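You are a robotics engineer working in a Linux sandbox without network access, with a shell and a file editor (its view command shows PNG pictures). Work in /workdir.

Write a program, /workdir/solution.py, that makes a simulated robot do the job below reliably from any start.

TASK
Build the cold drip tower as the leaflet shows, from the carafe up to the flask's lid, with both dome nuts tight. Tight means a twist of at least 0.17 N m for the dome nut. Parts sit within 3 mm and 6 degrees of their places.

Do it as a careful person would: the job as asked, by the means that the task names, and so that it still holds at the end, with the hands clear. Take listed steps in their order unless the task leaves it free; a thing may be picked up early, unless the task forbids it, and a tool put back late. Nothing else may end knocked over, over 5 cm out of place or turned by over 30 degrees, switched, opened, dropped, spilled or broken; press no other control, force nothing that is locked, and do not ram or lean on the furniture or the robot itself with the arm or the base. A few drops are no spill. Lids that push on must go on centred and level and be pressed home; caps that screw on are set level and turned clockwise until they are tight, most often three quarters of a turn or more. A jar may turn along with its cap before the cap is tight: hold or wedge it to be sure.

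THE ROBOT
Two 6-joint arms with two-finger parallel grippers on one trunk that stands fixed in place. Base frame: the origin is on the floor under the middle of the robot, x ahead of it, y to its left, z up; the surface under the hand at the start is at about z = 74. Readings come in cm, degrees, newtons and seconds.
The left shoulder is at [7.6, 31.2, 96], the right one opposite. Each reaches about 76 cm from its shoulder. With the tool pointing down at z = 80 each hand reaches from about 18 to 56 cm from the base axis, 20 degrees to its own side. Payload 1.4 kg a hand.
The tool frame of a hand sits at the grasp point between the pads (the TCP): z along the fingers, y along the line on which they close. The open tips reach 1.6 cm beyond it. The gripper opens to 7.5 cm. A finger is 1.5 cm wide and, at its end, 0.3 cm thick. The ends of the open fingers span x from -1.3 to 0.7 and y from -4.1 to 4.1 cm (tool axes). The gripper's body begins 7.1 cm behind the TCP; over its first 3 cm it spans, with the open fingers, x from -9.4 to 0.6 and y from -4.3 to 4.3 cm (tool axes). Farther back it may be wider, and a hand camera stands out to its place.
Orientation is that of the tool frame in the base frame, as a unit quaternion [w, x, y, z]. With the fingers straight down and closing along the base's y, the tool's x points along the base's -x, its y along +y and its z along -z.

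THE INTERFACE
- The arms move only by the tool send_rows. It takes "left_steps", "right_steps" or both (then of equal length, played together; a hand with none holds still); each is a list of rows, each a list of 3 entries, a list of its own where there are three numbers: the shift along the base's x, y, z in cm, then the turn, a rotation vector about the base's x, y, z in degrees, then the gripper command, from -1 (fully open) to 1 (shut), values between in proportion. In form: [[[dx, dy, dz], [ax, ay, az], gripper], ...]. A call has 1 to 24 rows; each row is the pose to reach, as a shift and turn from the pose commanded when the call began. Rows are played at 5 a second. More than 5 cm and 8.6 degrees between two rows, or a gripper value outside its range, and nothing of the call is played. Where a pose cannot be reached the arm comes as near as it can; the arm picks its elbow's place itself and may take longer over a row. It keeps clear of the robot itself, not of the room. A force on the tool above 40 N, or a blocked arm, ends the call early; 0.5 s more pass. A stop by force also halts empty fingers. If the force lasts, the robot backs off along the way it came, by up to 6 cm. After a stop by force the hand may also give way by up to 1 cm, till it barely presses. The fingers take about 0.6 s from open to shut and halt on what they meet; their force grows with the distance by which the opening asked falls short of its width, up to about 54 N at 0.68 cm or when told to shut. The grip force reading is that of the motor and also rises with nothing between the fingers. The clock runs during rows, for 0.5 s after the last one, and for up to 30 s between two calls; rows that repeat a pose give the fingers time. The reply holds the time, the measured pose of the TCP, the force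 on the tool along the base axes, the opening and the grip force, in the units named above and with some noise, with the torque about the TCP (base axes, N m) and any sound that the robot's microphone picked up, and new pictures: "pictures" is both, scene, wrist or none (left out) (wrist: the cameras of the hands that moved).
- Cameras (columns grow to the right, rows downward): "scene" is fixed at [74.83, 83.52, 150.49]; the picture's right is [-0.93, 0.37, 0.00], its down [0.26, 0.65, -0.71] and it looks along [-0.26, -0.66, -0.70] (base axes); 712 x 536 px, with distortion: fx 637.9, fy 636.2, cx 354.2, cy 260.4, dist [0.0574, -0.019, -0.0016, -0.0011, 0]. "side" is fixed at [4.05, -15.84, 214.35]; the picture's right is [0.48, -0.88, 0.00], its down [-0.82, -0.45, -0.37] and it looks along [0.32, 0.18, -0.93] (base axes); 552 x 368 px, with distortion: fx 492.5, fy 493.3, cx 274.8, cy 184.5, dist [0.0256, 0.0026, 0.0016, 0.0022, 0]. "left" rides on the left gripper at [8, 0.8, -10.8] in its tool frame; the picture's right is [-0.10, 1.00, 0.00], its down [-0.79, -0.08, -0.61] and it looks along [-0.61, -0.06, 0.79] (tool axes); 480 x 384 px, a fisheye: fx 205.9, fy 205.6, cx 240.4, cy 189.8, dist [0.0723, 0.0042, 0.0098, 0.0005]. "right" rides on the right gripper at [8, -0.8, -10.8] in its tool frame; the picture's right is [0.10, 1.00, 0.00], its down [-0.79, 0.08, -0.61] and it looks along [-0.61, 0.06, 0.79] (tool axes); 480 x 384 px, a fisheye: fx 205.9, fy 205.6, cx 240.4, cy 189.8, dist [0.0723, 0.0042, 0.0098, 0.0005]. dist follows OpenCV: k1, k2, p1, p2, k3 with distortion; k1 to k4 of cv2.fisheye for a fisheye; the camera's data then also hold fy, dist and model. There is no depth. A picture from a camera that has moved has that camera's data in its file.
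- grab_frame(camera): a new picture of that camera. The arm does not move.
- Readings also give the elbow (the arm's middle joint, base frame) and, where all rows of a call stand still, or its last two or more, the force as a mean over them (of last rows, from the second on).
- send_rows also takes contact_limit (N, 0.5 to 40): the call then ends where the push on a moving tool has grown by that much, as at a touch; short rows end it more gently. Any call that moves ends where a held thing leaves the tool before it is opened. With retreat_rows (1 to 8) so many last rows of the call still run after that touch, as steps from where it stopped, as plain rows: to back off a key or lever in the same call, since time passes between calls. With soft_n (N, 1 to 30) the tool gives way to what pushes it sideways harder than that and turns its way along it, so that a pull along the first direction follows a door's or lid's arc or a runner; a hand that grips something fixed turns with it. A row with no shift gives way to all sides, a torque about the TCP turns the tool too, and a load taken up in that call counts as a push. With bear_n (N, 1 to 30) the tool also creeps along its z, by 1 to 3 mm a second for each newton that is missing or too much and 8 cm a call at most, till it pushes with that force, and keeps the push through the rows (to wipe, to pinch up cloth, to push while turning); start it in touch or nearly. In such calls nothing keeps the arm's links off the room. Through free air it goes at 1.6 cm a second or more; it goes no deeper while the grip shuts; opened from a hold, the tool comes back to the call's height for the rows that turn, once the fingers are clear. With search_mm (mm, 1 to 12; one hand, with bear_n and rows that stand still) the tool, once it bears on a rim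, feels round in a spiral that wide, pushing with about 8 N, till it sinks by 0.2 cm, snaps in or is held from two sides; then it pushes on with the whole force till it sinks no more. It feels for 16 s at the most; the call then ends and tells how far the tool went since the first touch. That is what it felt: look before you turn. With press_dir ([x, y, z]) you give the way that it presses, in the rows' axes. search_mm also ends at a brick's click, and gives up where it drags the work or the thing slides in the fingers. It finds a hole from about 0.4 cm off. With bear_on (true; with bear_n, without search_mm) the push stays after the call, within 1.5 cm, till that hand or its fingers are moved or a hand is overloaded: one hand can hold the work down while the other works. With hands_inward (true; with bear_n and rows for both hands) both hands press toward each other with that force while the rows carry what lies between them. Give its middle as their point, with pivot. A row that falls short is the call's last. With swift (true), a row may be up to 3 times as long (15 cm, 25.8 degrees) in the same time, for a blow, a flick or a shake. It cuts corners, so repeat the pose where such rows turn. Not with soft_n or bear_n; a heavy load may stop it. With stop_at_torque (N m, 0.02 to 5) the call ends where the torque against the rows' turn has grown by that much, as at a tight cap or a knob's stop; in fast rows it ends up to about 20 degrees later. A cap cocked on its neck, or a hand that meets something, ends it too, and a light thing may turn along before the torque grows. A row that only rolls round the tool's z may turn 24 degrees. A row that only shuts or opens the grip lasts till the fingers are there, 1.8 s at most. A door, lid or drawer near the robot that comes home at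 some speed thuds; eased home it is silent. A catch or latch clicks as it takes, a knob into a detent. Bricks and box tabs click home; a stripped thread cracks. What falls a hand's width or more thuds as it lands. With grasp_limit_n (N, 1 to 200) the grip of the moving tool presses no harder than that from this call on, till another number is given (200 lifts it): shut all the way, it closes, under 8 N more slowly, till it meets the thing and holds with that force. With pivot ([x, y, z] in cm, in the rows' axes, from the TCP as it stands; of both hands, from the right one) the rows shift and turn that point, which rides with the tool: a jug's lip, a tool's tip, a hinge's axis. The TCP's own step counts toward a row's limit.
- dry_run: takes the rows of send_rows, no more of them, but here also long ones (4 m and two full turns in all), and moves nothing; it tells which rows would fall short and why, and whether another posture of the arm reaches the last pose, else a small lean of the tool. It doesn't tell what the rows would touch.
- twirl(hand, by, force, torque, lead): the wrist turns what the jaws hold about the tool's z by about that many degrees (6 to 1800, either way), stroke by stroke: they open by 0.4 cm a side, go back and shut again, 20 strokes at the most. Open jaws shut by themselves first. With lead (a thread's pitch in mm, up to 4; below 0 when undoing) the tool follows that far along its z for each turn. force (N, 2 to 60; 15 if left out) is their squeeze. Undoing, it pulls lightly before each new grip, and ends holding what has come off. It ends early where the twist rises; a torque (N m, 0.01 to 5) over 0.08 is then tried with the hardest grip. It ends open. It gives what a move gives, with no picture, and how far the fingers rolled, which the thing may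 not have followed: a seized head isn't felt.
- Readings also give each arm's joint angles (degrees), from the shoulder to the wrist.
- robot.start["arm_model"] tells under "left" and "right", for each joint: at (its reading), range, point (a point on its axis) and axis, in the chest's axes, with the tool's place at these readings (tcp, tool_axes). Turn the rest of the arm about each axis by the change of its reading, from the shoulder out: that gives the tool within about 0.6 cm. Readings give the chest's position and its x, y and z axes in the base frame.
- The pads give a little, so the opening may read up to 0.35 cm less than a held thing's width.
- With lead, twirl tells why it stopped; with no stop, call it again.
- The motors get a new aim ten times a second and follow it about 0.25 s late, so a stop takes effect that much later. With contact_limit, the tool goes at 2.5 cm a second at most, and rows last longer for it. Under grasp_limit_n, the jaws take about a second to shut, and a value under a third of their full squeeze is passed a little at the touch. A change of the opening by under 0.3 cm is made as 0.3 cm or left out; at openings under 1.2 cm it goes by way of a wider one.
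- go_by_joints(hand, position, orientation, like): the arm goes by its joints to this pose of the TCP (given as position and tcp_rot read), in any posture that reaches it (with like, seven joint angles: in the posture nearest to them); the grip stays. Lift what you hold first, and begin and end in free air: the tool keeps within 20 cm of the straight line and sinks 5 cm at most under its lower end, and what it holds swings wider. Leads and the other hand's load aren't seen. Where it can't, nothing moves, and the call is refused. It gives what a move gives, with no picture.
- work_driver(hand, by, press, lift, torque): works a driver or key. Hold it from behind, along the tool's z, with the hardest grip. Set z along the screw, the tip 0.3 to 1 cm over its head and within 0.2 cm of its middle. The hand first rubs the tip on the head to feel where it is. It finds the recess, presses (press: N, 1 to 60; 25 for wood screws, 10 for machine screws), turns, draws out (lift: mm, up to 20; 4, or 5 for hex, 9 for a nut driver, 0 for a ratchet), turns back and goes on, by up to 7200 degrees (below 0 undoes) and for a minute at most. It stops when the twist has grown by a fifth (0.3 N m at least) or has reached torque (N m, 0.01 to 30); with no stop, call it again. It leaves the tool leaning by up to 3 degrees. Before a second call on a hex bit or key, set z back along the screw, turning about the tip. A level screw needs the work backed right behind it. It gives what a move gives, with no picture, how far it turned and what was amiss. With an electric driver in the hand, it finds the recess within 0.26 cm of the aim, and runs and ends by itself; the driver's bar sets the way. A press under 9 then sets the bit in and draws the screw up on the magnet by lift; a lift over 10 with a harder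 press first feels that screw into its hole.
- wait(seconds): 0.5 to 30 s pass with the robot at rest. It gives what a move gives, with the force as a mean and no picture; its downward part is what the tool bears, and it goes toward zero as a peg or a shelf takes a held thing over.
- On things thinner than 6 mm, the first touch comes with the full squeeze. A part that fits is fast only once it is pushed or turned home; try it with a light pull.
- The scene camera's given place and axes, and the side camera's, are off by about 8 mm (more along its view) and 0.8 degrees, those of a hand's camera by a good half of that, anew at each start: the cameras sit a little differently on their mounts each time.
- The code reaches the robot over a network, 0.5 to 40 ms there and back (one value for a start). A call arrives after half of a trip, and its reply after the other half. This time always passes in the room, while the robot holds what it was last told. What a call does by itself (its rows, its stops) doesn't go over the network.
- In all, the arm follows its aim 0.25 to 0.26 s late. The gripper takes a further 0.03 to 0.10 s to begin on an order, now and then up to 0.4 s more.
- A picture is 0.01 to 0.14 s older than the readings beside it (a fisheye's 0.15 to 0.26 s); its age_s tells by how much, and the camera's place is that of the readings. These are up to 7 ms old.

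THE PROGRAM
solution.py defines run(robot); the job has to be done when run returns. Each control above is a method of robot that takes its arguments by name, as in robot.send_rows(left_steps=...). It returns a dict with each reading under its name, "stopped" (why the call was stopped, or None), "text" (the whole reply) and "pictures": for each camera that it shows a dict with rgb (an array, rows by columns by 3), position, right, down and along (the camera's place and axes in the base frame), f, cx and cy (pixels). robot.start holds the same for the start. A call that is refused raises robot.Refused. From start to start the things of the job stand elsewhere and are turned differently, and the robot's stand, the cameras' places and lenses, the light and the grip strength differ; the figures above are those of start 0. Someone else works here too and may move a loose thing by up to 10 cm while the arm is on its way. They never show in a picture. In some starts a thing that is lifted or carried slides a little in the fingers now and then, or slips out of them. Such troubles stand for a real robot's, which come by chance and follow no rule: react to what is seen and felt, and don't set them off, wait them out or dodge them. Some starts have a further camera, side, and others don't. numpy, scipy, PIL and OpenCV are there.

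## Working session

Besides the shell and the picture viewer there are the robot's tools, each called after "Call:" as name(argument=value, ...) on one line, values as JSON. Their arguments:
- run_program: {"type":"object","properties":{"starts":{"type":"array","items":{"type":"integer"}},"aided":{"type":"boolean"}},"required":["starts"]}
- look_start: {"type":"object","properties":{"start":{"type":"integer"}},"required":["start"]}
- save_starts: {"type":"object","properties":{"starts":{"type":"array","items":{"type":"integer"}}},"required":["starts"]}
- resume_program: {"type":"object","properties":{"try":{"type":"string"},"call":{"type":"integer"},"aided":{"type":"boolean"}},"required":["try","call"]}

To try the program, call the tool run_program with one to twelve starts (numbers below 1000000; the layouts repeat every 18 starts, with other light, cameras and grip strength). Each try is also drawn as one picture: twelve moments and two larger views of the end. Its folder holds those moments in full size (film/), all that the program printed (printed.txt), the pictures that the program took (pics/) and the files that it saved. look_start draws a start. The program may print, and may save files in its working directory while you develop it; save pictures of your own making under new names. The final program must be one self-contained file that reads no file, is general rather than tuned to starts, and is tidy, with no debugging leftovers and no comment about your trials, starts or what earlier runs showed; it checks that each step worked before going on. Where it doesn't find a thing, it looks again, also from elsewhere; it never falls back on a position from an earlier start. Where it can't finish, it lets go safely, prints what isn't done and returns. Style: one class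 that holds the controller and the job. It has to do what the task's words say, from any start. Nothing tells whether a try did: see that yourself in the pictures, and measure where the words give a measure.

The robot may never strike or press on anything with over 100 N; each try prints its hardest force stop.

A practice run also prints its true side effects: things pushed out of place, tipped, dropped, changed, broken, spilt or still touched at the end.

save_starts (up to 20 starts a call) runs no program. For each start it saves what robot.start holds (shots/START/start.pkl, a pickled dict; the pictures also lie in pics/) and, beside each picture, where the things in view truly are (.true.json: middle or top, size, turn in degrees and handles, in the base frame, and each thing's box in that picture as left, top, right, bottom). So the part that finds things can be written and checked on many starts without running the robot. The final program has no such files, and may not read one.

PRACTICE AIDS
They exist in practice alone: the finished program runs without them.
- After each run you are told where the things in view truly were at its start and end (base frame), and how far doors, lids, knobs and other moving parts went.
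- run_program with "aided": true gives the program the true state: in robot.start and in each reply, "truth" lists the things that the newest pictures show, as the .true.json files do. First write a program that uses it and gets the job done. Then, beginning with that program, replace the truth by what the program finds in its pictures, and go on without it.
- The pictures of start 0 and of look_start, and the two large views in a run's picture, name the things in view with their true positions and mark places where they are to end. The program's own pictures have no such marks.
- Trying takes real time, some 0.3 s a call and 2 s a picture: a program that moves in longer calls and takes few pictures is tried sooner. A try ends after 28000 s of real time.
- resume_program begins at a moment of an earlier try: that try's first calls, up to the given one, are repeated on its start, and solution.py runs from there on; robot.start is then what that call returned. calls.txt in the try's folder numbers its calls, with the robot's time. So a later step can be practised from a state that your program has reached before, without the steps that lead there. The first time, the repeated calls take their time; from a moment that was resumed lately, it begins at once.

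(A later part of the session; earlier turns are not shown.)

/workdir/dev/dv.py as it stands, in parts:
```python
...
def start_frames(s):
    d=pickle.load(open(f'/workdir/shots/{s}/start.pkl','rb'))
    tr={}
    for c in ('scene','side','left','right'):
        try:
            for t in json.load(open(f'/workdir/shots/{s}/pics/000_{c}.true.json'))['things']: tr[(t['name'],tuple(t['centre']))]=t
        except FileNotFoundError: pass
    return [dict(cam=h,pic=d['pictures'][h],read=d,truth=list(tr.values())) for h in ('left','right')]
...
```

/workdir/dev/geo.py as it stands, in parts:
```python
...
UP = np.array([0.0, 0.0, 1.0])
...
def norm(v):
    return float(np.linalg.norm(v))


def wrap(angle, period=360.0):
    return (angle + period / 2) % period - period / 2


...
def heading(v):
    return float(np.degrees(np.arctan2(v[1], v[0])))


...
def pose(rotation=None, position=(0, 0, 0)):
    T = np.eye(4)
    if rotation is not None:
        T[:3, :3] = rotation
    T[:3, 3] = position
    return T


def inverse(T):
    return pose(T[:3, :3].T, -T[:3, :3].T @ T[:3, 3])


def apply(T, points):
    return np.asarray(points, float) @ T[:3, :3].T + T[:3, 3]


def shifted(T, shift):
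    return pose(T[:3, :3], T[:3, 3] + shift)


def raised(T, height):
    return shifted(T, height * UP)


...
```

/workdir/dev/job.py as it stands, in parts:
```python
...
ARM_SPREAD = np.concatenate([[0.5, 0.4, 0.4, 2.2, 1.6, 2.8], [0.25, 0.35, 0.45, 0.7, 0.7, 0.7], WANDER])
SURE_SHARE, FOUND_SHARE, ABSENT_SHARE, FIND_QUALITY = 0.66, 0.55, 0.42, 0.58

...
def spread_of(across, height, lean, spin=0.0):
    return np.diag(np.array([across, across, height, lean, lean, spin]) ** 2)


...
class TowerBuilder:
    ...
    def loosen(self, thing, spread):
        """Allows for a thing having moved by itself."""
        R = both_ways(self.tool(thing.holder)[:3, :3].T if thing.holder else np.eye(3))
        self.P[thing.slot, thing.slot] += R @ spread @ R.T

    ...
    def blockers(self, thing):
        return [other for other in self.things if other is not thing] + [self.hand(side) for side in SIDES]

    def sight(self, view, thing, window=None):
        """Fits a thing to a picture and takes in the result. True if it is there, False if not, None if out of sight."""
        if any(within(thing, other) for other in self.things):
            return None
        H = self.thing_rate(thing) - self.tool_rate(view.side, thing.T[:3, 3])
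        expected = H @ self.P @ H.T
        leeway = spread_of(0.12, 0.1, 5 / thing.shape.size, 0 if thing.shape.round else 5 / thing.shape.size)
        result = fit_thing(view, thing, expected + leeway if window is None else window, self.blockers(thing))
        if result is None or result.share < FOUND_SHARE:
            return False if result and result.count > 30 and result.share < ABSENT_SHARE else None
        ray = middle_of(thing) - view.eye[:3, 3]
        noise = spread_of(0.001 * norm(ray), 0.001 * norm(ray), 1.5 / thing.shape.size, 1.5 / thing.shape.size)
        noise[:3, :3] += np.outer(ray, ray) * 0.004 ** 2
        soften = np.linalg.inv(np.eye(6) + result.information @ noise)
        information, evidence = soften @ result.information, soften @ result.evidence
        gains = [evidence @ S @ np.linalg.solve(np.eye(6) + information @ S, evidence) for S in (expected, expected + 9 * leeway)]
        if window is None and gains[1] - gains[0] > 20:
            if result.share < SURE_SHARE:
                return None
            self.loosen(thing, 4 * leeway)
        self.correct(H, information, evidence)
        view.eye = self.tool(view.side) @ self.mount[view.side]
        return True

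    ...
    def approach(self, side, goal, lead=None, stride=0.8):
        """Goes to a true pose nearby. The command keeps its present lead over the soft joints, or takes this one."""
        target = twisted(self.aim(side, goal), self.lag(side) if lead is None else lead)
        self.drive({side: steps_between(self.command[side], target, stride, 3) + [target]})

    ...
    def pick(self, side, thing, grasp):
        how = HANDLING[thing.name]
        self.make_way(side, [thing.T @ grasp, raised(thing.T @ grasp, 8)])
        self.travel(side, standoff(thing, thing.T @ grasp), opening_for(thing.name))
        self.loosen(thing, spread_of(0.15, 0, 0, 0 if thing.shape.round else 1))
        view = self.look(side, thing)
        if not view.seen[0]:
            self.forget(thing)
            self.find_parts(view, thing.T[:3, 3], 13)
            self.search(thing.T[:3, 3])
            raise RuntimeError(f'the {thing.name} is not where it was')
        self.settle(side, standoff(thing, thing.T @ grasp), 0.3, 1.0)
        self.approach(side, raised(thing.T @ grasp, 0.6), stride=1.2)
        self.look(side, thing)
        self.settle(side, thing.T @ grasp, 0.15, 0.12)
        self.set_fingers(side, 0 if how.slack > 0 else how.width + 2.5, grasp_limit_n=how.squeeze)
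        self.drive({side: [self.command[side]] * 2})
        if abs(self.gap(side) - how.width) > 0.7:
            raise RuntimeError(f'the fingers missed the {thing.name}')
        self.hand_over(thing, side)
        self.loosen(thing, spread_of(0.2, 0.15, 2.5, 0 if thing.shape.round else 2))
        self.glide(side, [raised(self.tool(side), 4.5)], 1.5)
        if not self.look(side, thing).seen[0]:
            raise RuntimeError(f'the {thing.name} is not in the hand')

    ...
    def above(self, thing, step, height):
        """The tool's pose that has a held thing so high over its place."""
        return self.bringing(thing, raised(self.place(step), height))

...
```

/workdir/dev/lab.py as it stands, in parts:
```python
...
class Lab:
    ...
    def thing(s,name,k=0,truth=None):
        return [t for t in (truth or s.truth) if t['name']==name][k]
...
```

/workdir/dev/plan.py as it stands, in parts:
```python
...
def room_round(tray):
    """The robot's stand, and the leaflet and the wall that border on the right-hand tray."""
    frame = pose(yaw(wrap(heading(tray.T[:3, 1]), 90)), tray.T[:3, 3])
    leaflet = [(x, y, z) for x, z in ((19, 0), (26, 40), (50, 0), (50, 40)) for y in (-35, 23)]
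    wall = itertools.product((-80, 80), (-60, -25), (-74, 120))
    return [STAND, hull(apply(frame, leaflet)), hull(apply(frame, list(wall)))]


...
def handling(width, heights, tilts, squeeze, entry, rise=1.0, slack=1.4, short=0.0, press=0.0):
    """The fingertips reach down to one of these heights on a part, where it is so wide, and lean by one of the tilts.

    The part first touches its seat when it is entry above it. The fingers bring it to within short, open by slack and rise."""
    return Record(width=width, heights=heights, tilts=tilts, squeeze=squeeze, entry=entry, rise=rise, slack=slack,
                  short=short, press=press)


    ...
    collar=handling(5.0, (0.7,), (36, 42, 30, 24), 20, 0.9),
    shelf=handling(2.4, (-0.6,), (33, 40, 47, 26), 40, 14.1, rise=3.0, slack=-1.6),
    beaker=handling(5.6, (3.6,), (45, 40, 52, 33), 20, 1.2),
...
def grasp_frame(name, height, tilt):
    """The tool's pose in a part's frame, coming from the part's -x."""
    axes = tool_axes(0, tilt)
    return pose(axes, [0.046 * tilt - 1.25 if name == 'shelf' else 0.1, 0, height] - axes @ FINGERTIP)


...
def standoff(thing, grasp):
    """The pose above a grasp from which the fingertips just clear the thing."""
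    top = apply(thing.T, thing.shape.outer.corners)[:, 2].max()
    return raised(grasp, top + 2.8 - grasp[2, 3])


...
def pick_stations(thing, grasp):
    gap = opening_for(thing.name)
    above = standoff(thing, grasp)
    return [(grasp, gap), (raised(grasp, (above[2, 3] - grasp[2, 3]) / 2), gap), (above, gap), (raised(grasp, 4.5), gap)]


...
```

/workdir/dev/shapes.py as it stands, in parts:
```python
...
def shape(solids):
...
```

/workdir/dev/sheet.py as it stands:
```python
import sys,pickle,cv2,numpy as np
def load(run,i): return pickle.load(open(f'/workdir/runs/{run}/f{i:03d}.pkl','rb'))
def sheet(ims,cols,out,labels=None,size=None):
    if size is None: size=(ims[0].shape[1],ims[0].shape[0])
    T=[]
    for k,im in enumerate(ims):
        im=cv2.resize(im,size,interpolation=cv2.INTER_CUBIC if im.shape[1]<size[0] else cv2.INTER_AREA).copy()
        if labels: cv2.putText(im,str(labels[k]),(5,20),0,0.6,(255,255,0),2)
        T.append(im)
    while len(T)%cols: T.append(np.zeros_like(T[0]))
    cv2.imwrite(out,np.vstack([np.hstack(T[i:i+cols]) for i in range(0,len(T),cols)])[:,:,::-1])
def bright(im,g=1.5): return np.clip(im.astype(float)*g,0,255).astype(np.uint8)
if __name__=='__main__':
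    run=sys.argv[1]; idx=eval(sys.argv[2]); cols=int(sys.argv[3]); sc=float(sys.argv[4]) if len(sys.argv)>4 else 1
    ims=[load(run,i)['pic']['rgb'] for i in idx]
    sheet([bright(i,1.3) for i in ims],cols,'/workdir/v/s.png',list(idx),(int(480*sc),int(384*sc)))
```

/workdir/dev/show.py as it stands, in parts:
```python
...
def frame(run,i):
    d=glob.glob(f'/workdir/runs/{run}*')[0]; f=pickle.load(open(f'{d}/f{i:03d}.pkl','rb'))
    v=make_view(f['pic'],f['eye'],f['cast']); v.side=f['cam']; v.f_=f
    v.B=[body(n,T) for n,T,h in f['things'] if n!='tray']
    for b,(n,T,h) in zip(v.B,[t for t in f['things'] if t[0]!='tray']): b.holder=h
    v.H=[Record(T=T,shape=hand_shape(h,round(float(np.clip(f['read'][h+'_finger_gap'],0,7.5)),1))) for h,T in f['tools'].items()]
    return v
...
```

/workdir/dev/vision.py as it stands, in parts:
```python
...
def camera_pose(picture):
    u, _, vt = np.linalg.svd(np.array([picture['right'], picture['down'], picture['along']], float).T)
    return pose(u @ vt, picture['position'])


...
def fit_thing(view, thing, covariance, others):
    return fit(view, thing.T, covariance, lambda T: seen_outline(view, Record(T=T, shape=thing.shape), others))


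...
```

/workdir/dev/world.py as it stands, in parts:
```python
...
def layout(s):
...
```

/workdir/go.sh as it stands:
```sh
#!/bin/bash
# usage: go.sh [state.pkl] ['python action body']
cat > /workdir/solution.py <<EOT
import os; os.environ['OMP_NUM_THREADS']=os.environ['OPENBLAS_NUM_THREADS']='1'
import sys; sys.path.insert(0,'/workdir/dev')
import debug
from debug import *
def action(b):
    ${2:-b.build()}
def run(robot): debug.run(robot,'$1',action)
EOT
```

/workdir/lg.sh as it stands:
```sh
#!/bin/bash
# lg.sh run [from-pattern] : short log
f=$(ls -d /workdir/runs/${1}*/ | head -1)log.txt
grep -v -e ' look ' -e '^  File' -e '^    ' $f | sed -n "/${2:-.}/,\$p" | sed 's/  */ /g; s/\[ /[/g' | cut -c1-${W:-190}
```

View /workdir/start0/pics/000_scene.png

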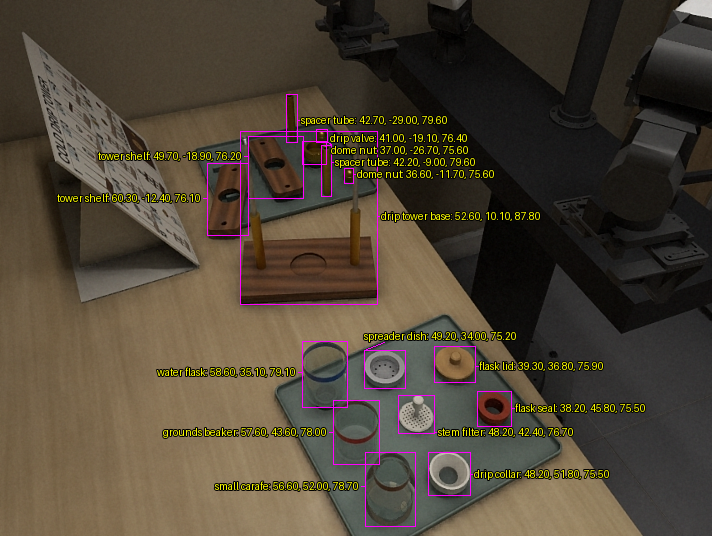

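```bash
cd /workdir; W=260 ./lg.sh 024 | tail -20; cat runs/024_start4/log.txt | grep look | tail; ls runs/024_start4 | head -40; cat dev/dv.py
```

```text
[348 353s] == saved 8
[348 353s] pick shelf right az 3 tilt 38
[358 368s] gap 2.73 grip moved [0.96 0.07 0.22 -2.97 5.4 -3.21]
[358 368s] seat shelf
[363 378s] miss [0.02 0.23 -4.36 -0.22 -1.2 -1.63] true [0.9 -0.5 30.2] F [-0.2, -2.0, -0.6] lag [0.15 0.18 0.03] gap 2.73
[364 379s] CUT right hand out of reach, approached as far as the arm can
Traceback (most recent call last):
RuntimeError: right hand out of reach, approached as far as the arm can
[364 379s] == saved end
[351 357s]   f165 look r shel:0.93/259 err[ 0.19 -0.75  0.02] lean 8.6/9
[353 359s]   f166 look r shel:0.58/217 err[ 0.26 -0.78 -0.08] lean 8.6/13
[358 368s]   f167 look r shel:0.63/210 err[-0.86 -0.69 -0.31] lean 14.2/1
[362 378s]   f168 look r shel:0.99/28 spac:0.95/85 beak:0.94/63 spac:0.88/83 base:0.88/44 shel:0.64/210 err[-0.59 -0.4  -0.6 ] lean 1.2/15
[363 378s]   f169 look l spac:1.00/50 shel:0.85/22 beak:0.78/23 cara:- base:0.88/28 shel:0.32/105 err[-0.59 -0.4  -0.6 ] lean 1.2/15
calls.txt
f165.pkl
f166.pkl
f167.pkl
f168.pkl
f169.pkl
film
film.png
log.txt
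pics
printed.txt
solution.py
state_8.pkl
state_end.pkl
# dev helpers for vision
import sys,pickle,json,time,glob
sys.path.insert(0,'/workdir/dev')
from vision import *
from sheet import load,sheet,bright
np.set_printoptions(precision=2,suppress=True,linewidth=180)
NAMES={'drip tower base':'base','small carafe':'carafe','drip collar':'collar','tower shelf':'shelf','spacer tube':'spacer','grounds beaker':'beaker','stem filter':'filter','spreader dish':'dish','drip valve':'valve','flask seal':'seal','water flask':'flask','flask lid':'lid','dome nut':'nut'}
def read_pose(r,h):
    q=r[h+'_tcp_rot']; return pose(Rotation.from_quat([q[1],q[2],q[3],q[0]]).as_matrix(),r[h+'_position'])
def nominal_mount(h):
    s=1 if h=='left' else -1
    R=np.array([[-0.0995*s,0.995,0],[-0.7882,-0.0788*s,-0.6103],[-0.6073,-0.0607*s,0.7922]]).T
    u,_,vt=np.linalg.svd(R); return pose(u@vt,[8,0.8*s,-10.8])
def truth_bodies(truth):
    B=[]
    for t in [t for t in truth if t['name'] in NAMES]:
        b=body(NAMES[t['name']],pose(yaw(t['yaw']),np.array(t['centre'])-[0,0,t['size'][2]/2])); b.tilt=t['tilt']
        if t['tilt']==0: b.T[2,3]=t['foot_top_z'][0]
        B.append(b)
    return B
def frame_view(f,mount=None,cast=(0,0)):
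    h=f['cam']; T=read_pose(f['read'],h); M=inverse(T)@camera_pose(f['pic'])
    v=make_view(f['pic'],T@(M if mount is None else mount),cast); v.read=T; v.hand=h; v.given=M; v.gap=f['read'][h+'_finger_gap']
    v.mount=M if mount is None else mount
    return v
def hand_body(v): return Record(name='hand',T=v.eye@inverse(v.mount),shape=hand_shape(v.hand,round(v.gap,1)))
def start_frames(s):
    d=pickle.load(open(f'/workdir/shots/{s}/start.pkl','rb'))
    tr={}
    for c in ('scene','side','left','right'):
        try:
            for t in json.load(open(f'/workdir/shots/{s}/pics/000_{c}.true.json'))['things']: tr[(t['name'],tuple(t['centre']))]=t
        except FileNotFoundError: pass
    return [dict(cam=h,pic=d['pictures'][h],read=d,truth=list(tr.values())) for h in ('left','right')]
def overlay(v,bodies,sc=2,gain=None,others=None,crop=None,flip=False):
    g=gain or 150/np.percentile(v.rgb,80)
    im=cv2.resize(np.clip(v.rgb*g,0,255).astype(np.uint8),None,fx=sc,fy=sc,interpolation=cv2.INTER_CUBIC)
    for b in bodies:
        ol=seen_outline(v,b,[o for o in (bodies if others is None else others) if o is not b])
        if not len(ol[0]): continue
        e=project(v,b.T,ol)
        o,c=find_edges(v,e,2)
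        for uv,oo,cc in zip(e.uv,o,c):
            p=np.round(((uv+.5)*sc-.5)*16).astype(int)
            cv2.circle(im,tuple(int(x) for x in p),int(8+2*sc),(0,255,0) if abs(oo)<1 and cc>.25 else (255,0,255),-1,cv2.LINE_AA,4)
    if crop is not None:
        (x,y),r=crop; im=cv2.getRectSubPix(im,(int(2*r*sc),int(2*r*sc)),(float((x+.5)*sc-.5),float((y+.5)*sc-.5)))
    return im[::-1,::-1].copy() if flip else im
def locate_cam(v,B,sp=np.array([.35,.35,.35,3,3,3])):
    """camera pose from true bodies: fits the whole scene as one outline in the tool's frame"""
    tool=v.eye@inverse(v.mount); hb=hand_body(v); eye0=v.eye.copy()
    O=pose(None,tool[:3,3])
    def ol(T):
        M=T@inverse(O); cols=[]
        Bs=[Record(name=b.name,T=M@b.T,shape=b.shape) for b in B]
        for b,b0 in zip(Bs,B):
            o=seen_outline(v,b,[x for x in Bs if x is not b]+[hb]); L=inverse(O)@b0.T
            cols.append([apply(L,o[0]),o[1]@L[:3,:3].T,o[2]@L[:3,:3].T,o[3],o[4]])
        return [np.concatenate(c) for c in zip(*cols)]
    r=fit(v,O,np.diag(sp**2),ol)
    if r is None: return None
    v.eye=O@inverse(r.T)@eye0
    return r
def upright(v,T,half,zc,n=440,gamma=.7):
    """pinhole patch of a body, its axis upright; returns image and projector"""
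    c=apply(T,[0,0,zc]); eye=v.eye[:3,3]; D=norm(c-eye); d=(c-eye)/D
    r=unit(np.cross(d,T[:3,2])); dn=np.cross(d,r); g=(np.arange(n)-(n-1)/2)*2*half/n
    uv=pixels(v,c+g[None,:,None]*r+g[:,None,None]*dn).astype(np.float32)
    im=cv2.remap(v.rgb,uv[...,0],uv[...,1],cv2.INTER_CUBIC); im=np.clip(im/np.percentile(im,99),0,1)**gamma*255
    def to(W):
        Q=np.asarray(W,float)-eye
        return np.stack([Q@r,Q@dn],-1)/(Q@d)[...,None]*D*n/(2*half)+(n-1)/2
    return im.astype(np.uint8),to
def patch(v,b,half,zc,n=440,others=(),dots=True):
    im,to=upright(v,b.T,half,zc,n)
    if dots:
        ol=seen_outline(v,b,[o for o in others if o is not b])
        if len(ol[0]):
            e=project(v,b.T,ol)
            o,c=find_edges(v,e,2)
            for p,oo,cc in zip(to(e.points),o,c): cv2.circle(im,tuple(int(a) for a in np.round(p*16)),22,(0,255,0) if abs(oo)<.6 and cc>.25 else (255,0,255),-1,cv2.LINE_AA,4)
    return im
def find_mount(f):
    v=frame_view(f); return fit_mount(v,nominal_mount(f['cam']),v.gap),1
def mounts(s): return {f['cam']:find_mount(f)[0] for f in start_frames(s)}
def located(sel=lambda run,i,s:True,cast=None):
    for run,i,s,eye,M in pickle.load(open('/workdir/dev/frames.pkl','rb')):
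        if not sel(run,i,s): continue
        f=load(run,i); v=frame_view(f,M,cast_of(run,s,f['cam'])); v.eye=eye; v.B=truth_bodies(f['truth']); v.key=(run,i); v.start=s; v.frame=f
        yield v
@lru_cache(None)
def cast_of(run,s,h):
    f=start_frames(s)[h=='right'] if s<18 else load(run,int(h=='right'))
    return tuple(table_chroma(frame_view(f)))
```

```bash
cd /workdir/dev; python3 - <<'E'
from dv import *
import world
for s in range(18):
    tr=start_frames(s)[0]['truth']
    B,trays=world.layout(s)
    t=trays[1]
    out=[]
    for x in tr:
        if x['name']=='tower shelf':
            loc=apply(inverse(t.T),x['centre'])
            out.append(f"{x['centre']} yaw {x['yaw']:4.0f} tilt {x['tilt']:2.0f} fz {x['foot_top_z']} loc {loc[:2]} relyaw {wrap(x['yaw']-heading(t.T[:3,0]),180):.0f}")
    print(s,'tray',t.T[:2,3],round(heading(t.T[:3,0])),'\n    '+'\n    '.join(out))
print([x for x in tr if x['name']=='tower shelf'][0])
E
```

```text
0 tray [ 48.3  -18.97] -89 
    [60.3, -12.4, 76.1] yaw   69 tilt  4 fz [75.0, 77.1] loc [-6.36 12.11] relyaw -22
    [49.7, -18.9, 76.2] yaw  -89 tilt  0 fz [75.6, 76.8] loc [-0.05  1.4 ] relyaw 0
1 tray [ 44.7  -24.13] -91 
    [57.0, -20.7, 76.1] yaw  -80 tilt  5 fz [75.3, 77.0] loc [-3.64 12.24] relyaw 11
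    [46.1, -24.1, 76.2] yaw  -91 tilt  0 fz [75.6, 76.8] loc [-0.05  1.4 ] relyaw 0
2 tray [ 34.78 -24.21] -94 
    [48.9, -17.4, 76.1] yaw -111 tilt  9 fz [74.6, 77.5] loc [-7.78 13.61] relyaw -17
    [35.4, -20.7, 76.2] yaw   82 tilt  0 fz [75.6, 76.8] loc [-3.54  0.37] relyaw -4
3 tray [ 53.8 -29.1] -90 
    [67.8, -36.5, 76.0] yaw   93 tilt  9 fz [74.9, 77.1] loc [ 7.4 14. ] relyaw 3
    [55.2, -29.1, 76.2] yaw  -90 tilt  0 fz [75.6, 76.8] loc [0.  1.4] relyaw 0
4 tray [ 39.9  -23.17] -89 
    [54.3, -20.3, 75.9] yaw  100 tilt  9 fz [74.7, 77.2] loc [-2.62 14.45] relyaw 9
    [41.3, -23.1, 76.2] yaw  -89 tilt  0 fz [75.6, 76.8] loc [-0.05  1.4 ] relyaw 0
5 tray [ 35.39 -18.62] -87 
    [48.0, -14.7, 76.1] yaw  -73 tilt  6 fz [75.1, 77.2] loc [-3.25 12.8 ] relyaw 14
    [36.8, -18.6, 76.2] yaw  -87 tilt  0 fz [75.6, 76.8] loc [0.06 1.41] relyaw 0
6 tray [ 50.73 -18.72] -98 
    [64.1, -21.1, 76.1] yaw  -98 tilt  9 fz [75.1, 77.1] loc [ 0.5  13.57] relyaw 0
    [52.2, -18.9, 76.2] yaw  -98 tilt  0 fz [75.6, 76.8] loc [-0.02  1.48] relyaw 0
7 tray [ 54.7  -22.85] -92 
    [69.4, -19.0, 75.9] yaw  -92 tilt  9 fz [74.9, 77.0] loc [-4.37 14.56] relyaw 0
    [56.1, -23.0, 76.2] yaw  -92 tilt  0 fz [75.6, 76.8] loc [0.1  1.41] relyaw 0
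8 tray [ 39.26 -23.16] -96 
    [54.0, -27.9, 75.8] yaw   74 tilt 16 fz [74.0, 77.6] loc [ 3.17 15.15] relyaw -10
    [40.7, -23.4, 76.2] yaw  -96 tilt  0 fz [75.6, 76.8] loc [0.09 1.46] relyaw 0
9 tray [ 39.26 -19.66] -96 
    [52.3, -17.4, 76.1] yaw  102 tilt  5 fz [75.1, 77.1] loc [-3.61 12.73] relyaw 18
    [40.6, -19.8, 76.2] yaw  -96 tilt  0 fz [75.6, 76.8] loc [-0.    1.35] relyaw 0
10 tray [ 50.1 -23.8] -90 
    [65.3, -28.5, 75.8] yaw   65 tilt 11 fz [74.0, 77.6] loc [ 4.7 15.2] relyaw -25
    [51.5, -23.8, 76.2] yaw  -90 tilt  0 fz [75.6, 76.8] loc [0.  1.4] relyaw 0
11 tray [ 50.26 -29.76] -96 
    [50.5, -14.0, 75.4] yaw  176 tilt 14 fz [74.0, 76.7] loc [-15.7   -1.41] relyaw -88
    [51.7, -29.9, 76.2] yaw  -96 tilt  0 fz [75.6, 76.8] loc [-0.01  1.45] relyaw 0
12 tray [ 40.1 -23.8] -90 
    [52.9, -29.0, 76.0] yaw  -77 tilt  4 fz [75.1, 77.0] loc [ 5.2 12.8] relyaw 13
    [41.5, -23.8, 76.2] yaw  -90 tilt  0 fz [75.6, 76.8] loc [0.  1.4] relyaw 0
13 tray [ 54.39 -17.58] -93 
    [70.3, -3.1, 75.7] yaw   64 tilt  6 fz [74.0, 77.3] loc [-15.29  15.13] relyaw -23
    [56.2, -22.4, 76.1] yaw -109 tilt  3 fz [75.3, 76.9] loc [4.72 2.06] relyaw -16
14 tray [ 35.1 -18.8] -90 
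    [37.5, -3.6, 75.4] yaw    0 tilt 16 fz [74.0, 76.8] loc [-15.2   2.4] relyaw -90
    [36.5, -18.8, 76.2] yaw  -90 tilt  0 fz [75.6, 76.8] loc [0.  1.4] relyaw 0
15 tray [ 34.9  -18.93] -91 
    [47.3, -22.7, 76.1] yaw -116 tilt  5 fz [74.9, 77.3] loc [ 3.56 12.47] relyaw -25
    [36.3, -19.0, 76.2] yaw  -91 tilt  0 fz [75.6, 76.8] loc [0.05 1.4 ] relyaw 0
16 tray [ 33.7  -24.25] -92 
    [47.1, -17.1, 76.1] yaw   85 tilt  2 fz [75.2, 77.1] loc [-7.62 13.15] relyaw -3
    [38.1, -26.5, 76.0] yaw   87 tilt 19 fz [74.4, 77.7] loc [2.09 4.48] relyaw -1
17 tray [ 53.69 -33.18] -93 
    [65.7, -32.2, 76.2] yaw -111 tilt  0 fz [75.6, 76.8] loc [-1.61 11.94] relyaw -18
    [55.0, -33.2, 76.2] yaw  -93 tilt  0 fz [75.6, 76.8] loc [-0.05  1.31] relyaw 0
{'name': 'tower shelf', 'centre': [65.7, -32.2, 76.2], 'size': [19.0, 5.8, 1.2], 'yaw': -111.0, 'tilt': 0, 'foot_top_z': [75.6, 76.8], 'box': [174, 210, 224, 244]}
```

```bash
cd /workdir/dev; python3 show.py 024 all 0 165 166 167 168 169
```

```text
(no output)
```

View /workdir/v/s.png

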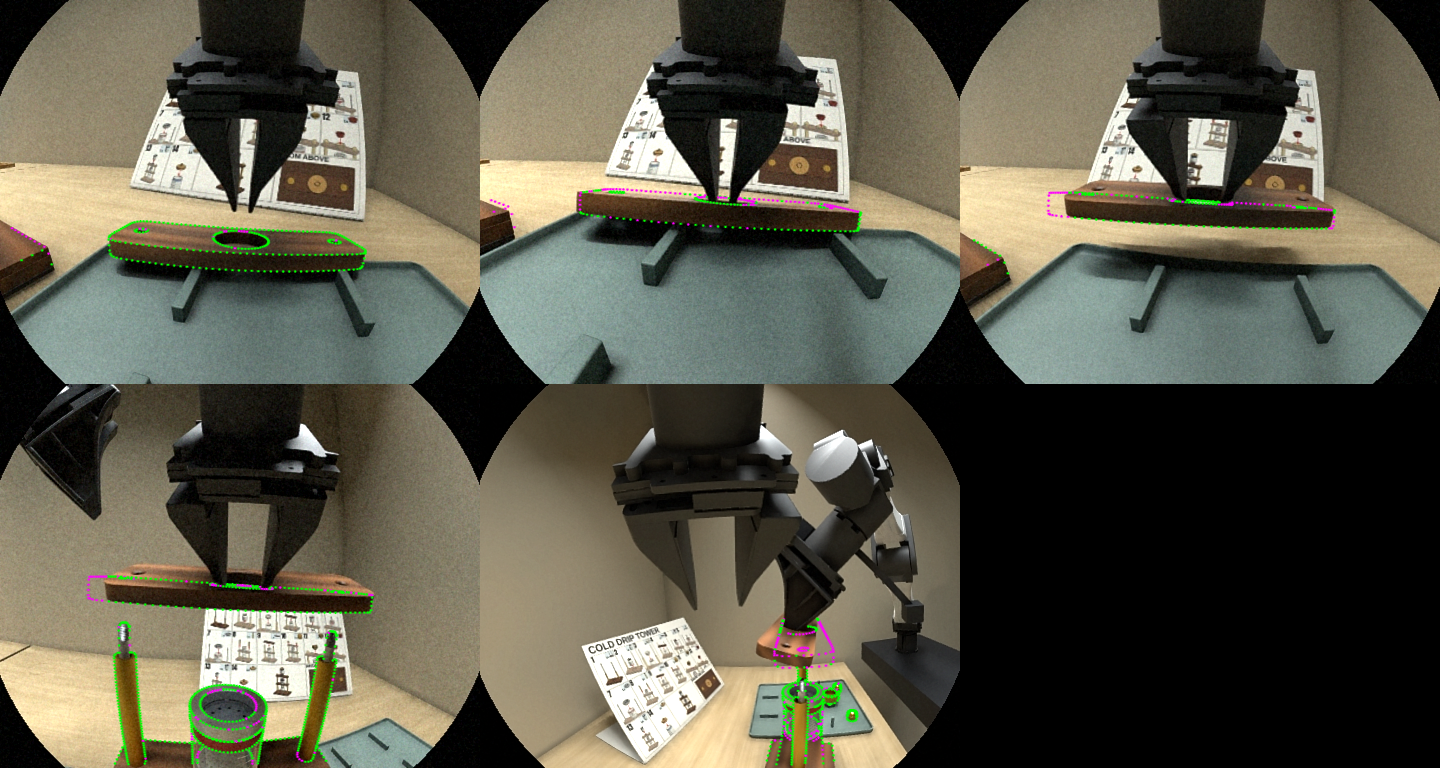

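```bash
cd /workdir/dev; cat > t4.py <<'E'
from dv import *
import world
def proj(p,W):
    R=camera_pose(p); q=(W-R[:3,3])@R[:3,:3]
    K=np.array([[p['f'],0,p['cx']],[0,p['fy'],p['cy']],[0,0,1.]])
    return cv2.projectPoints(q.reshape(-1,3),np.zeros(3),np.zeros(3),K,np.array(p['dist'],float))[0].reshape(W.shape[:-1]+(2,))
ims=[]
for s in range(18):
    d=pickle.load(open(f'/workdir/shots/{s}/start.pkl','rb')); p=d['pictures']['scene']
    B,tr=world.layout(s); F=pose(yaw(wrap(heading(tr[1].T[:3,1]),90)),tr[1].T[:3,3])
    xs=np.arange(40,0,-.2); ys=np.arange(30,-28,-.2)
    W=apply(F,np.dstack([xs[:,None]+0*ys,ys+0*xs[:,None],0*xs[:,None]+0*ys]))
    uv=proj(p,W).astype(np.float32); im=cv2.remap(p['rgb'],uv[...,0],uv[...,1],cv2.INTER_LINEAR).astype(float); im=np.clip(im/np.percentile(im,95)*230,0,255).astype(np.uint8)
    for x,c in((13.5,(0,255,255)),(20,(255,0,0)),(25,(0,255,0))): im[int((40-x)*5),::3]=c
    cv2.putText(im,str(s),(3,190),0,.6,(255,255,0)); ims.append(im)
cv2.imwrite('/workdir/v/s.png',np.vstack([np.hstack(ims[k:k+6]) for k in(0,6,12)])[...,::-1])
E
python3 t4.py
```

```text
(no output)
```

View /workdir/v/s.png

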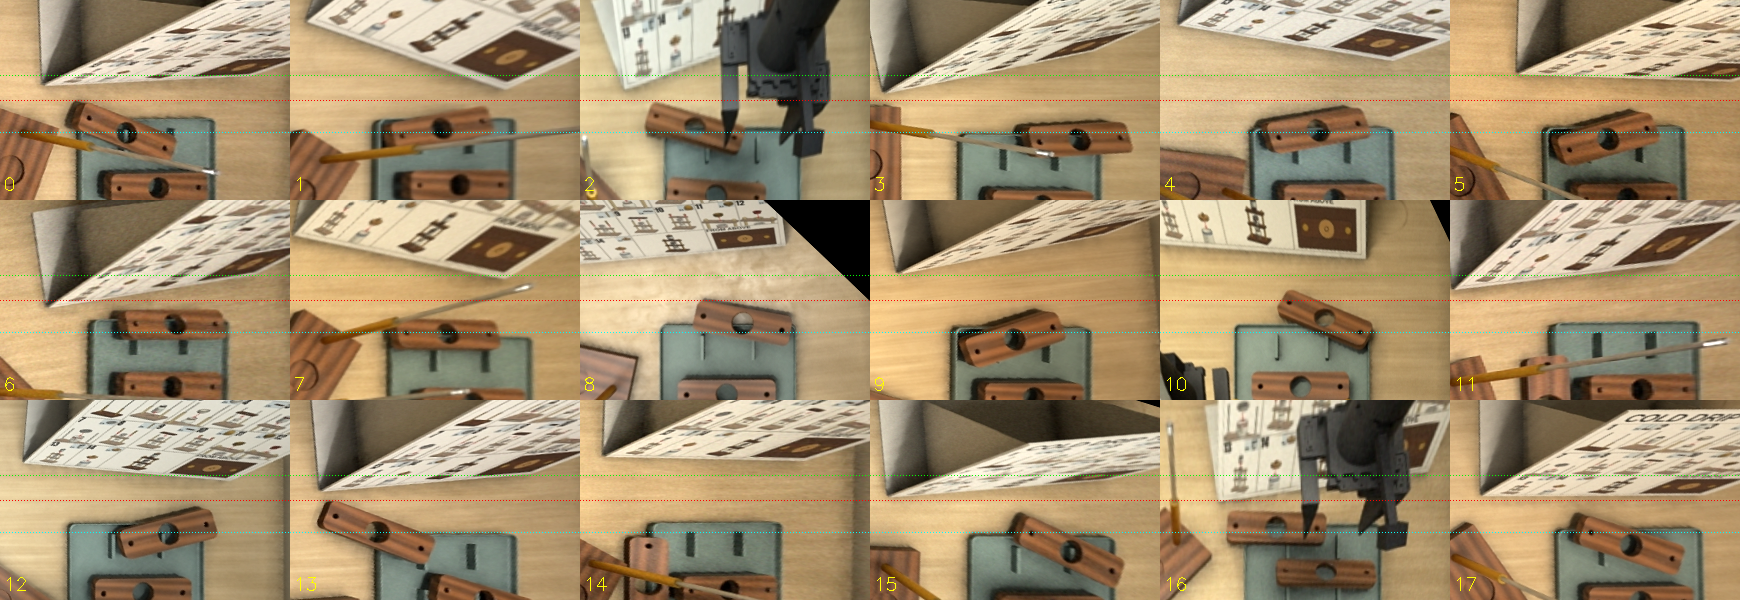

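```bash
cd /workdir/dev; python3 - <<'E'
import re
p=open('plan.py').read()
p=p.replace("leaflet = [(x, y, z) for x, z in ((19, 0), (26, 40), (50, 0), (50, 40)) for y in (-35, 23)]","leaflet = [(x - 0.085 * y, y, z) for x, z in ((22, 0), (32, 40), (50, 0), (50, 40)) for y in (-35, 23)]")
p=p.replace("shelf=handling(2.4, (-0.6,), (33, 40, 47, 26), 40, 14.1, rise=3.0, slack=-1.6)","shelf=handling(2.7, (-0.25,), (33, 39, 27, 45, 51), 40, 14.1, rise=3.0, slack=-1.9)")
p=p.replace("0.046 * tilt - 1.25","0.032 * tilt - 1.05")
p=p.replace("""    top = apply(thing.T, thing.shape.outer.corners)[:, 2].max()
    return raised(grasp, top + 2.8 - grasp[2, 3])
""","""    axis = thing.T[:3, 2] if thing.name == 'shelf' else UP
    top = (apply(thing.T, thing.shape.outer.corners) @ axis).max()
    return shifted(grasp, (top + 2.8 - grasp[:3, 3] @ axis) * axis)
""")
p=p.replace("(raised(grasp, (above[2, 3] - grasp[2, 3]) / 2), gap)","((grasp + above) / 2, gap)")
open('plan.py','w').write(p)
j=open('job.py').read()
j=j.replace("""        result = fit_thing(view, thing, expected + leeway if window is None else window, self.blockers(thing))
""","""        result = fit_thing(view, thing, expected + leeway if window is None else window, self.blockers(thing))
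        if thing.holder and result and result.share < CLEAR_SHARE:
            slipped = fit_thing(view, thing, expected + SLIP, self.blockers(thing))
            if slipped and slipped.share > max(result.share + 0.12, SURE_SHARE) and slipped.count > 0.6 * result.count:
                self.loosen(thing, SLIP)
                result, expected = slipped, expected + SLIP
""")
j=j.replace("SURE_SHARE, FOUND_SHARE, ABSENT_SHARE, FIND_QUALITY = 0.66, 0.55, 0.42, 0.58","CLEAR_SHARE, SURE_SHARE, FOUND_SHARE, ABSENT_SHARE, FIND_QUALITY = 0.8, 0.66, 0.55, 0.42, 0.58\nSLIP = np.diag([0.5, 0.5, 0.6, 8, 8, 4]) ** 2")
j=j.replace("self.approach(side, raised(thing.T @ grasp, 0.6), stride=1.2)","self.approach(side, 0.8 * thing.T @ grasp + 0.2 * standoff(thing, thing.T @ grasp), stride=1.2)")
j=j.replace("self.loosen(thing, spread_of(0.2, 0.15, 2.5, 0 if thing.shape.round else 2))\n        self.glide","self.loosen(thing, spread_of(0.2, 0.15, 2.5) if thing.shape.round else spread_of(0.3, 0.25, 5, 3))\n        self.glide")
open('job.py','w').write(j)
E
cd /workdir; ./go.sh /workdir/runs/023_start4/state_8.pkl 'b.add_part(*LEAFLET[8]); import nut1; nut1.nut_test(b,1)'; cat solution.py
```

```text
import os; os.environ['OMP_NUM_THREADS']=os.environ['OPENBLAS_NUM_THREADS']='1'
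import sys; sys.path.insert(0,'/workdir/dev')
import debug
from debug import *
def action(b):
    b.add_part(*LEAFLET[8]); import nut1; nut1.nut_test(b,1)
def run(robot): debug.run(robot,'/workdir/runs/023_start4/state_8.pkl',action)
```

Call:
resume_program(try="023_start4", call=348, aided=true)

```text
start 4: the program ran to its end; ended at 431 s after 75 calls; force stops 0; side effects: tower nut0 is still touched; picture: runs/025_start4/film.png
truly, at the start (base frame, cm): drip tower base middle [43.0, 4.6, 87.8], turned 84.0 degrees; small carafe middle [46.5, 45.6, 78.7], turned -89.0 degrees; drip collar middle [37.0, 45.5, 75.5], turned -89.0 degrees; tower shelf middle [54.3, -20.3, 75.9], turned 100.0 degrees; tower shelf middle [41.3, -23.1, 76.2], turned -89.0 degrees; spacer tube middle [33.9, -13.3, 79.6], turned -89.0 degrees; spacer tube middle [34.3, -33.3, 79.6], turned -89.0 degrees; grounds beaker middle [46.7, 37.1, 78.0], turned -89.0 degrees; stem filter middle [37.2, 37.0, 76.7], turned -89.0 degrees; spreader dish middle [37.3, 28.5, 75.2], turned -89.0 degrees; drip valve middle [32.6, -23.3, 76.4], turned -89.0 degrees; flask seal middle [27.6, 41.3, 75.5], turned -89.0 degrees; water flask middle [46.8, 28.6, 79.1], turned -89.0 degrees; flask lid middle [27.7, 32.3, 75.9], turned -89.0 degrees; dome nut middle [28.2, -15.9, 75.6], turned 91.0 degrees; dome nut middle [28.6, -30.9, 75.6], turned 91.0 degrees
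truly, at the end (base frame, cm): drip tower base middle [43.0, 4.6, 87.8], turned 84.0 degrees; small carafe middle [43.1, 4.6, 79.9], turned -78.0 degrees; drip collar middle [43.1, 4.6, 84.4], turned -106.0 degrees; tower shelf middle [43.1, 4.7, 99.8], turned 84.0 degrees; tower shelf middle [43.0, 4.7, 88.1], turned -96.0 degrees; spacer tube middle [43.9, 12.4, 93.9], turned -63.0 degrees; spacer tube middle [42.4, -3.1, 93.9], turned -7.0 degrees; grounds beaker middle [42.9, 4.6, 91.1], turned -67.0 degrees; stem filter middle [42.8, 4.7, 91.4], turned -133.0 degrees; spreader dish middle [43.0, 4.7, 94.9], turned -89.0 degrees; drip valve middle [32.6, -23.3, 76.4], turned -89.0 degrees; flask seal middle [27.6, 41.3, 75.5], turned -89.0 degrees; water flask middle [46.8, 28.6, 79.1], turned -89.0 degrees; flask lid middle [27.7, 32.3, 75.9], turned -89.0 degrees; dome nut middle [43.8, 12.4, 102.3], turned 135.0 degrees; dome nut middle [28.6, -30.9, 75.6], turned 91.0 degrees
parts 9 wall 122 cpu 7
```

```bash
cd /workdir; W=200 ./lg.sh 025; grep -A3 "pick shelf" runs/025_start4/log.txt
```

```text
[348 353s] == saved 8
[348 353s] pick shelf right az 10 tilt 42
[358 368s] gap 3.22 grip moved [0.49 -0.08 0.7 0.34 0.71 0.48]
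[358 368s] seat shelf
[363 377s] miss [0.98 -0.08 -4.44 0.78 -2.03 -0.57] true [-0.9 0.1 29.7] F [-0.1, -0.8, -2.0] lag [0.01 0. 0.81] gap 3.22
[366 379s] miss [0.45 -0.24 -3.13 0.76 -1.16 -0.42] true [-0.4 0.2 28.4] F [-2.4, -2.9, -3.3] lag [0.32 -0.18 0.73] gap 3.22
[369 380s] miss [-0.03 0.1 -2.94 -0.1 -0.19 -0.04] true [0.1 -0.1 28.4] F [1.4, 2.6, 0.9] lag [0.21 -0.06 0.63] gap 3.22
[372 381s] miss [-0.12 0.13 -2.89 -0.02 0.1 -0.02] true [0.2 -0.1 28.4] F [0.4, 2.4, 0.4] lag [0.2 0. 0.68] gap 3.25
[375 383s] miss [-0.15 0.16 -2.91 -0. 0.22 0.05] true [0.2 -0.1 28.4] F [1.9, 6.0, 1.8] lag [0.09 0.08 0.52] gap 3.25
[378 384s] miss [0.04 -0.06 -2.93 -0.12 0.39 -0.07] true [0. 0.1 28.4] F [0.5, 0.5, -0.9] lag [0.19 -0. 0.37] gap 3.25
[381 386s] miss [0.08 -0.01 -1.93 0.16 0.03 0.3 ] true [0. 0. 27.4] F [-2.5, -3.5, -3.2] lag [0.17 0.09 0.17] gap 3.25
[384 388s] miss [-0.01 -0.08 0.14 0.27 -0.41 0.53] true [0.1 0.1 25.3] F [0.2, 3.0, 1.4] lag [0.13 -0.02 0.25] gap 3.25
[385 389s] let go
[389 393s] check shel:0.94/134 err[0.24 -0.66 0.02] lean 0.2/0
[389 393s] miss [0.02 -0.05 0.18 -0.1 -0.19 0.6 ] true [0.1 0.1 25.2] F [0.7, -0.7, 0.0] lag [-0.19 -0.2 0.06] gap 0.81
[389 393s] pick nut left az -70 tilt 36
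[402 412s] gap 2.29 grip moved [-0.16 0.01 -0.19 -0.38 -0.52 0.49]
[402 412s] az -28.131609743591298 15 -65
[407 423s] miss [1.17 -0.47 -4.36 -0.66 4.26 0. ] true [-0.4 8.2 30.8] F [4.5, -1.8, 1.9] lag [0.01 -0.08 0.51] gap 2.29
[410 424s] miss [0.11 0.12 -2.6 0.4 -2.68 0. ] true [0.7 7.7 29. ] F [1.0, -1.2, 0.3] lag [0.08 -0.01 0.12] gap 2.29
[413 426s] miss [0.04 -0.17 -1.4 0.07 -2.41 0. ] true [0.8 8. 27.9] F [1.9, -1.3, 1.5] lag [0.09 -0.04 0.6 ] gap 2.29
[416 427s] miss [0.01 -0.04 -1.7 0.27 0.05 -0. ] true [0.8 7.9 28.2] F [1.6, 0.2, 0.6] lag [0.13 -0.1 0.63] gap 2.29
[419 429s] miss [-0.05 0.02 -0.66 0.14 -0.22 0. ] true [0.8 7.8 27.1] F [0.1, -0.8, 1.7] lag [0.08 -0.07 0.54] gap 2.29
[422 430s] miss [-0.07 0.03 -0.65 -0.3 -0.04 0. ] true [0.8 7.8 27.1] F [-0.4, 1.1, 3.5] lag [0.12 -0.04 -0.01] gap 2.29
[423 432s] == saved nut
[348 353s] pick shelf right az 10 tilt 42
[351 358s]   f165 look r shel:0.91/263 err[ 0.16 -0.69  0.02] lean 8.6/9
[353 359s]   f166 look r shel:0.87/214 err[ 0.16 -0.68  0.02] lean 8.6/9
[358 368s]   f167 look r shel:0.77/104 err[ 0.1  -0.73  0.12] lean 8.5/9
```

```bash
cd /workdir/dev; python3 - <<'E'
from show import *
for i in range(165,172):
    v=frame('025',i); sh=[b for b in v.B if b.name=='shelf']; T=v.f_['tools']['right']
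    b=min(sh,key=lambda b:norm(b.T[:3,3]-T[:3,3])); print(i,apply(inverse(b.T)@T,[.65,0,1.62]),apply(T,[.65,0,1.62]),v.f_['read']['right_finger_gap'],v.f_['read']['right_contact_force'])
E
sed -n 349,360p ../runs/025_start4/calls.txt | cut -c1-200; python3 show.py 025 shelf- 4 165 166 167
```

```text
165 [-0.01 -0.39  2.66] [ 55.14 -20.91  77.9 ] 0.88 [0.1, -0.6, 0.1]
166 [-0.02 -0.84  0.69] [ 55.3  -20.85  75.88] 0.88 [-0.8, -0.2, 1.1]
167 [ 0.09 -0.33  0.58] [ 55.11 -20.89  79.35] 3.22 [-0.5, -0.3, -2.1]
168 [-0.04 -0.17  0.64] [ 42.53   3.99 104.32] 3.22 [-0.1, -0.8, -2.0]
169 [-0.03 -0.17  0.64] [ 42.53   3.98 104.32] 3.22 [-0.1, -0.8, -2.0]
170 [-0.03 -0.15  0.64] [ 43.04   4.15 103.01] 3.22 [-2.4, -2.9, -3.3]
171 [-0.03 -0.15  0.64] [ 43.04   4.15 103.01] 3.22 [-2.4, -2.9, -3.3]
349 354.3 s send_rows
350 357.6 s send_rows
351 357.6 s grab_frame
352 358.8 s send_rows
353 358.8 s grab_frame
354 360.0 s send_rows
355 365.5 s send_rows
356 366.4 s send_rows
357 368.4 s send_rows
358 368.4 s grab_frame
359 371.0 s send_rows
360 376.5 s send_rows
```

```bash
cd /workdir; ./go.sh /workdir/runs/025_start4/state_nut.pkl 'import nut1; nut1.strokes(b,12)'
```

```text
(no output)
```

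Call:
resume_program(try="025_start4", call=423, aided=true)

```text
start 4: the program ran to its end; ended at 545 s after 91 calls; force stops 0; side effects: tower nut0 is still touched; picture: runs/026_start4/film.png
truly, at the start (base frame, cm): drip tower base middle [43.0, 4.6, 87.8], turned 84.0 degrees; small carafe middle [46.5, 45.6, 78.7], turned -89.0 degrees; drip collar middle [37.0, 45.5, 75.5], turned -89.0 degrees; tower shelf middle [54.3, -20.3, 75.9], turned 100.0 degrees; tower shelf middle [41.3, -23.1, 76.2], turned -89.0 degrees; spacer tube middle [33.9, -13.3, 79.6], turned -89.0 degrees; spacer tube middle [34.3, -33.3, 79.6], turned -89.0 degrees; grounds beaker middle [46.7, 37.1, 78.0], turned -89.0 degrees; stem filter middle [37.2, 37.0, 76.7], turned -89.0 degrees; spreader dish middle [37.3, 28.5, 75.2], turned -89.0 degrees; drip valve middle [32.6, -23.3, 76.4], turned -89.0 degrees; flask seal middle [27.6, 41.3, 75.5], turned -89.0 degrees; water flask middle [46.8, 28.6, 79.1], turned -89.0 degrees; flask lid middle [27.7, 32.3, 75.9], turned -89.0 degrees; dome nut middle [28.2, -15.9, 75.6], turned 91.0 degrees; dome nut middle [28.6, -30.9, 75.6], turned 91.0 degrees
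truly, at the end (base frame, cm): drip tower base middle [43.0, 4.6, 87.8], turned 84.0 degrees; small carafe middle [43.1, 4.6, 79.9], turned -78.0 degrees; drip collar middle [43.1, 4.6, 84.4], turned -106.0 degrees; tower shelf middle [43.1, 4.7, 99.8], turned 84.0 degrees; tower shelf middle [43.0, 4.7, 88.1], turned -96.0 degrees; spacer tube middle [43.9, 12.3, 93.9], turned -63.0 degrees; spacer tube middle [42.4, -3.1, 93.9], turned -7.0 degrees; grounds beaker middle [42.9, 4.6, 91.1], turned -67.0 degrees; stem filter middle [42.8, 4.7, 91.4], turned -133.0 degrees; spreader dish middle [43.0, 4.7, 94.9], turned -89.0 degrees; drip valve middle [32.6, -23.3, 76.4], turned -89.0 degrees; flask seal middle [27.6, 41.3, 75.5], turned -89.0 degrees; water flask middle [46.8, 28.6, 79.1], turned -89.0 degrees; flask lid middle [27.7, 32.3, 75.9], turned -89.0 degrees; dome nut middle [43.8, 12.4, 102.0], turned -89.0 degrees; dome nut middle [28.6, -30.9, 75.6], turned 91.0 degrees
parts 9 wall 265 cpu 6
```

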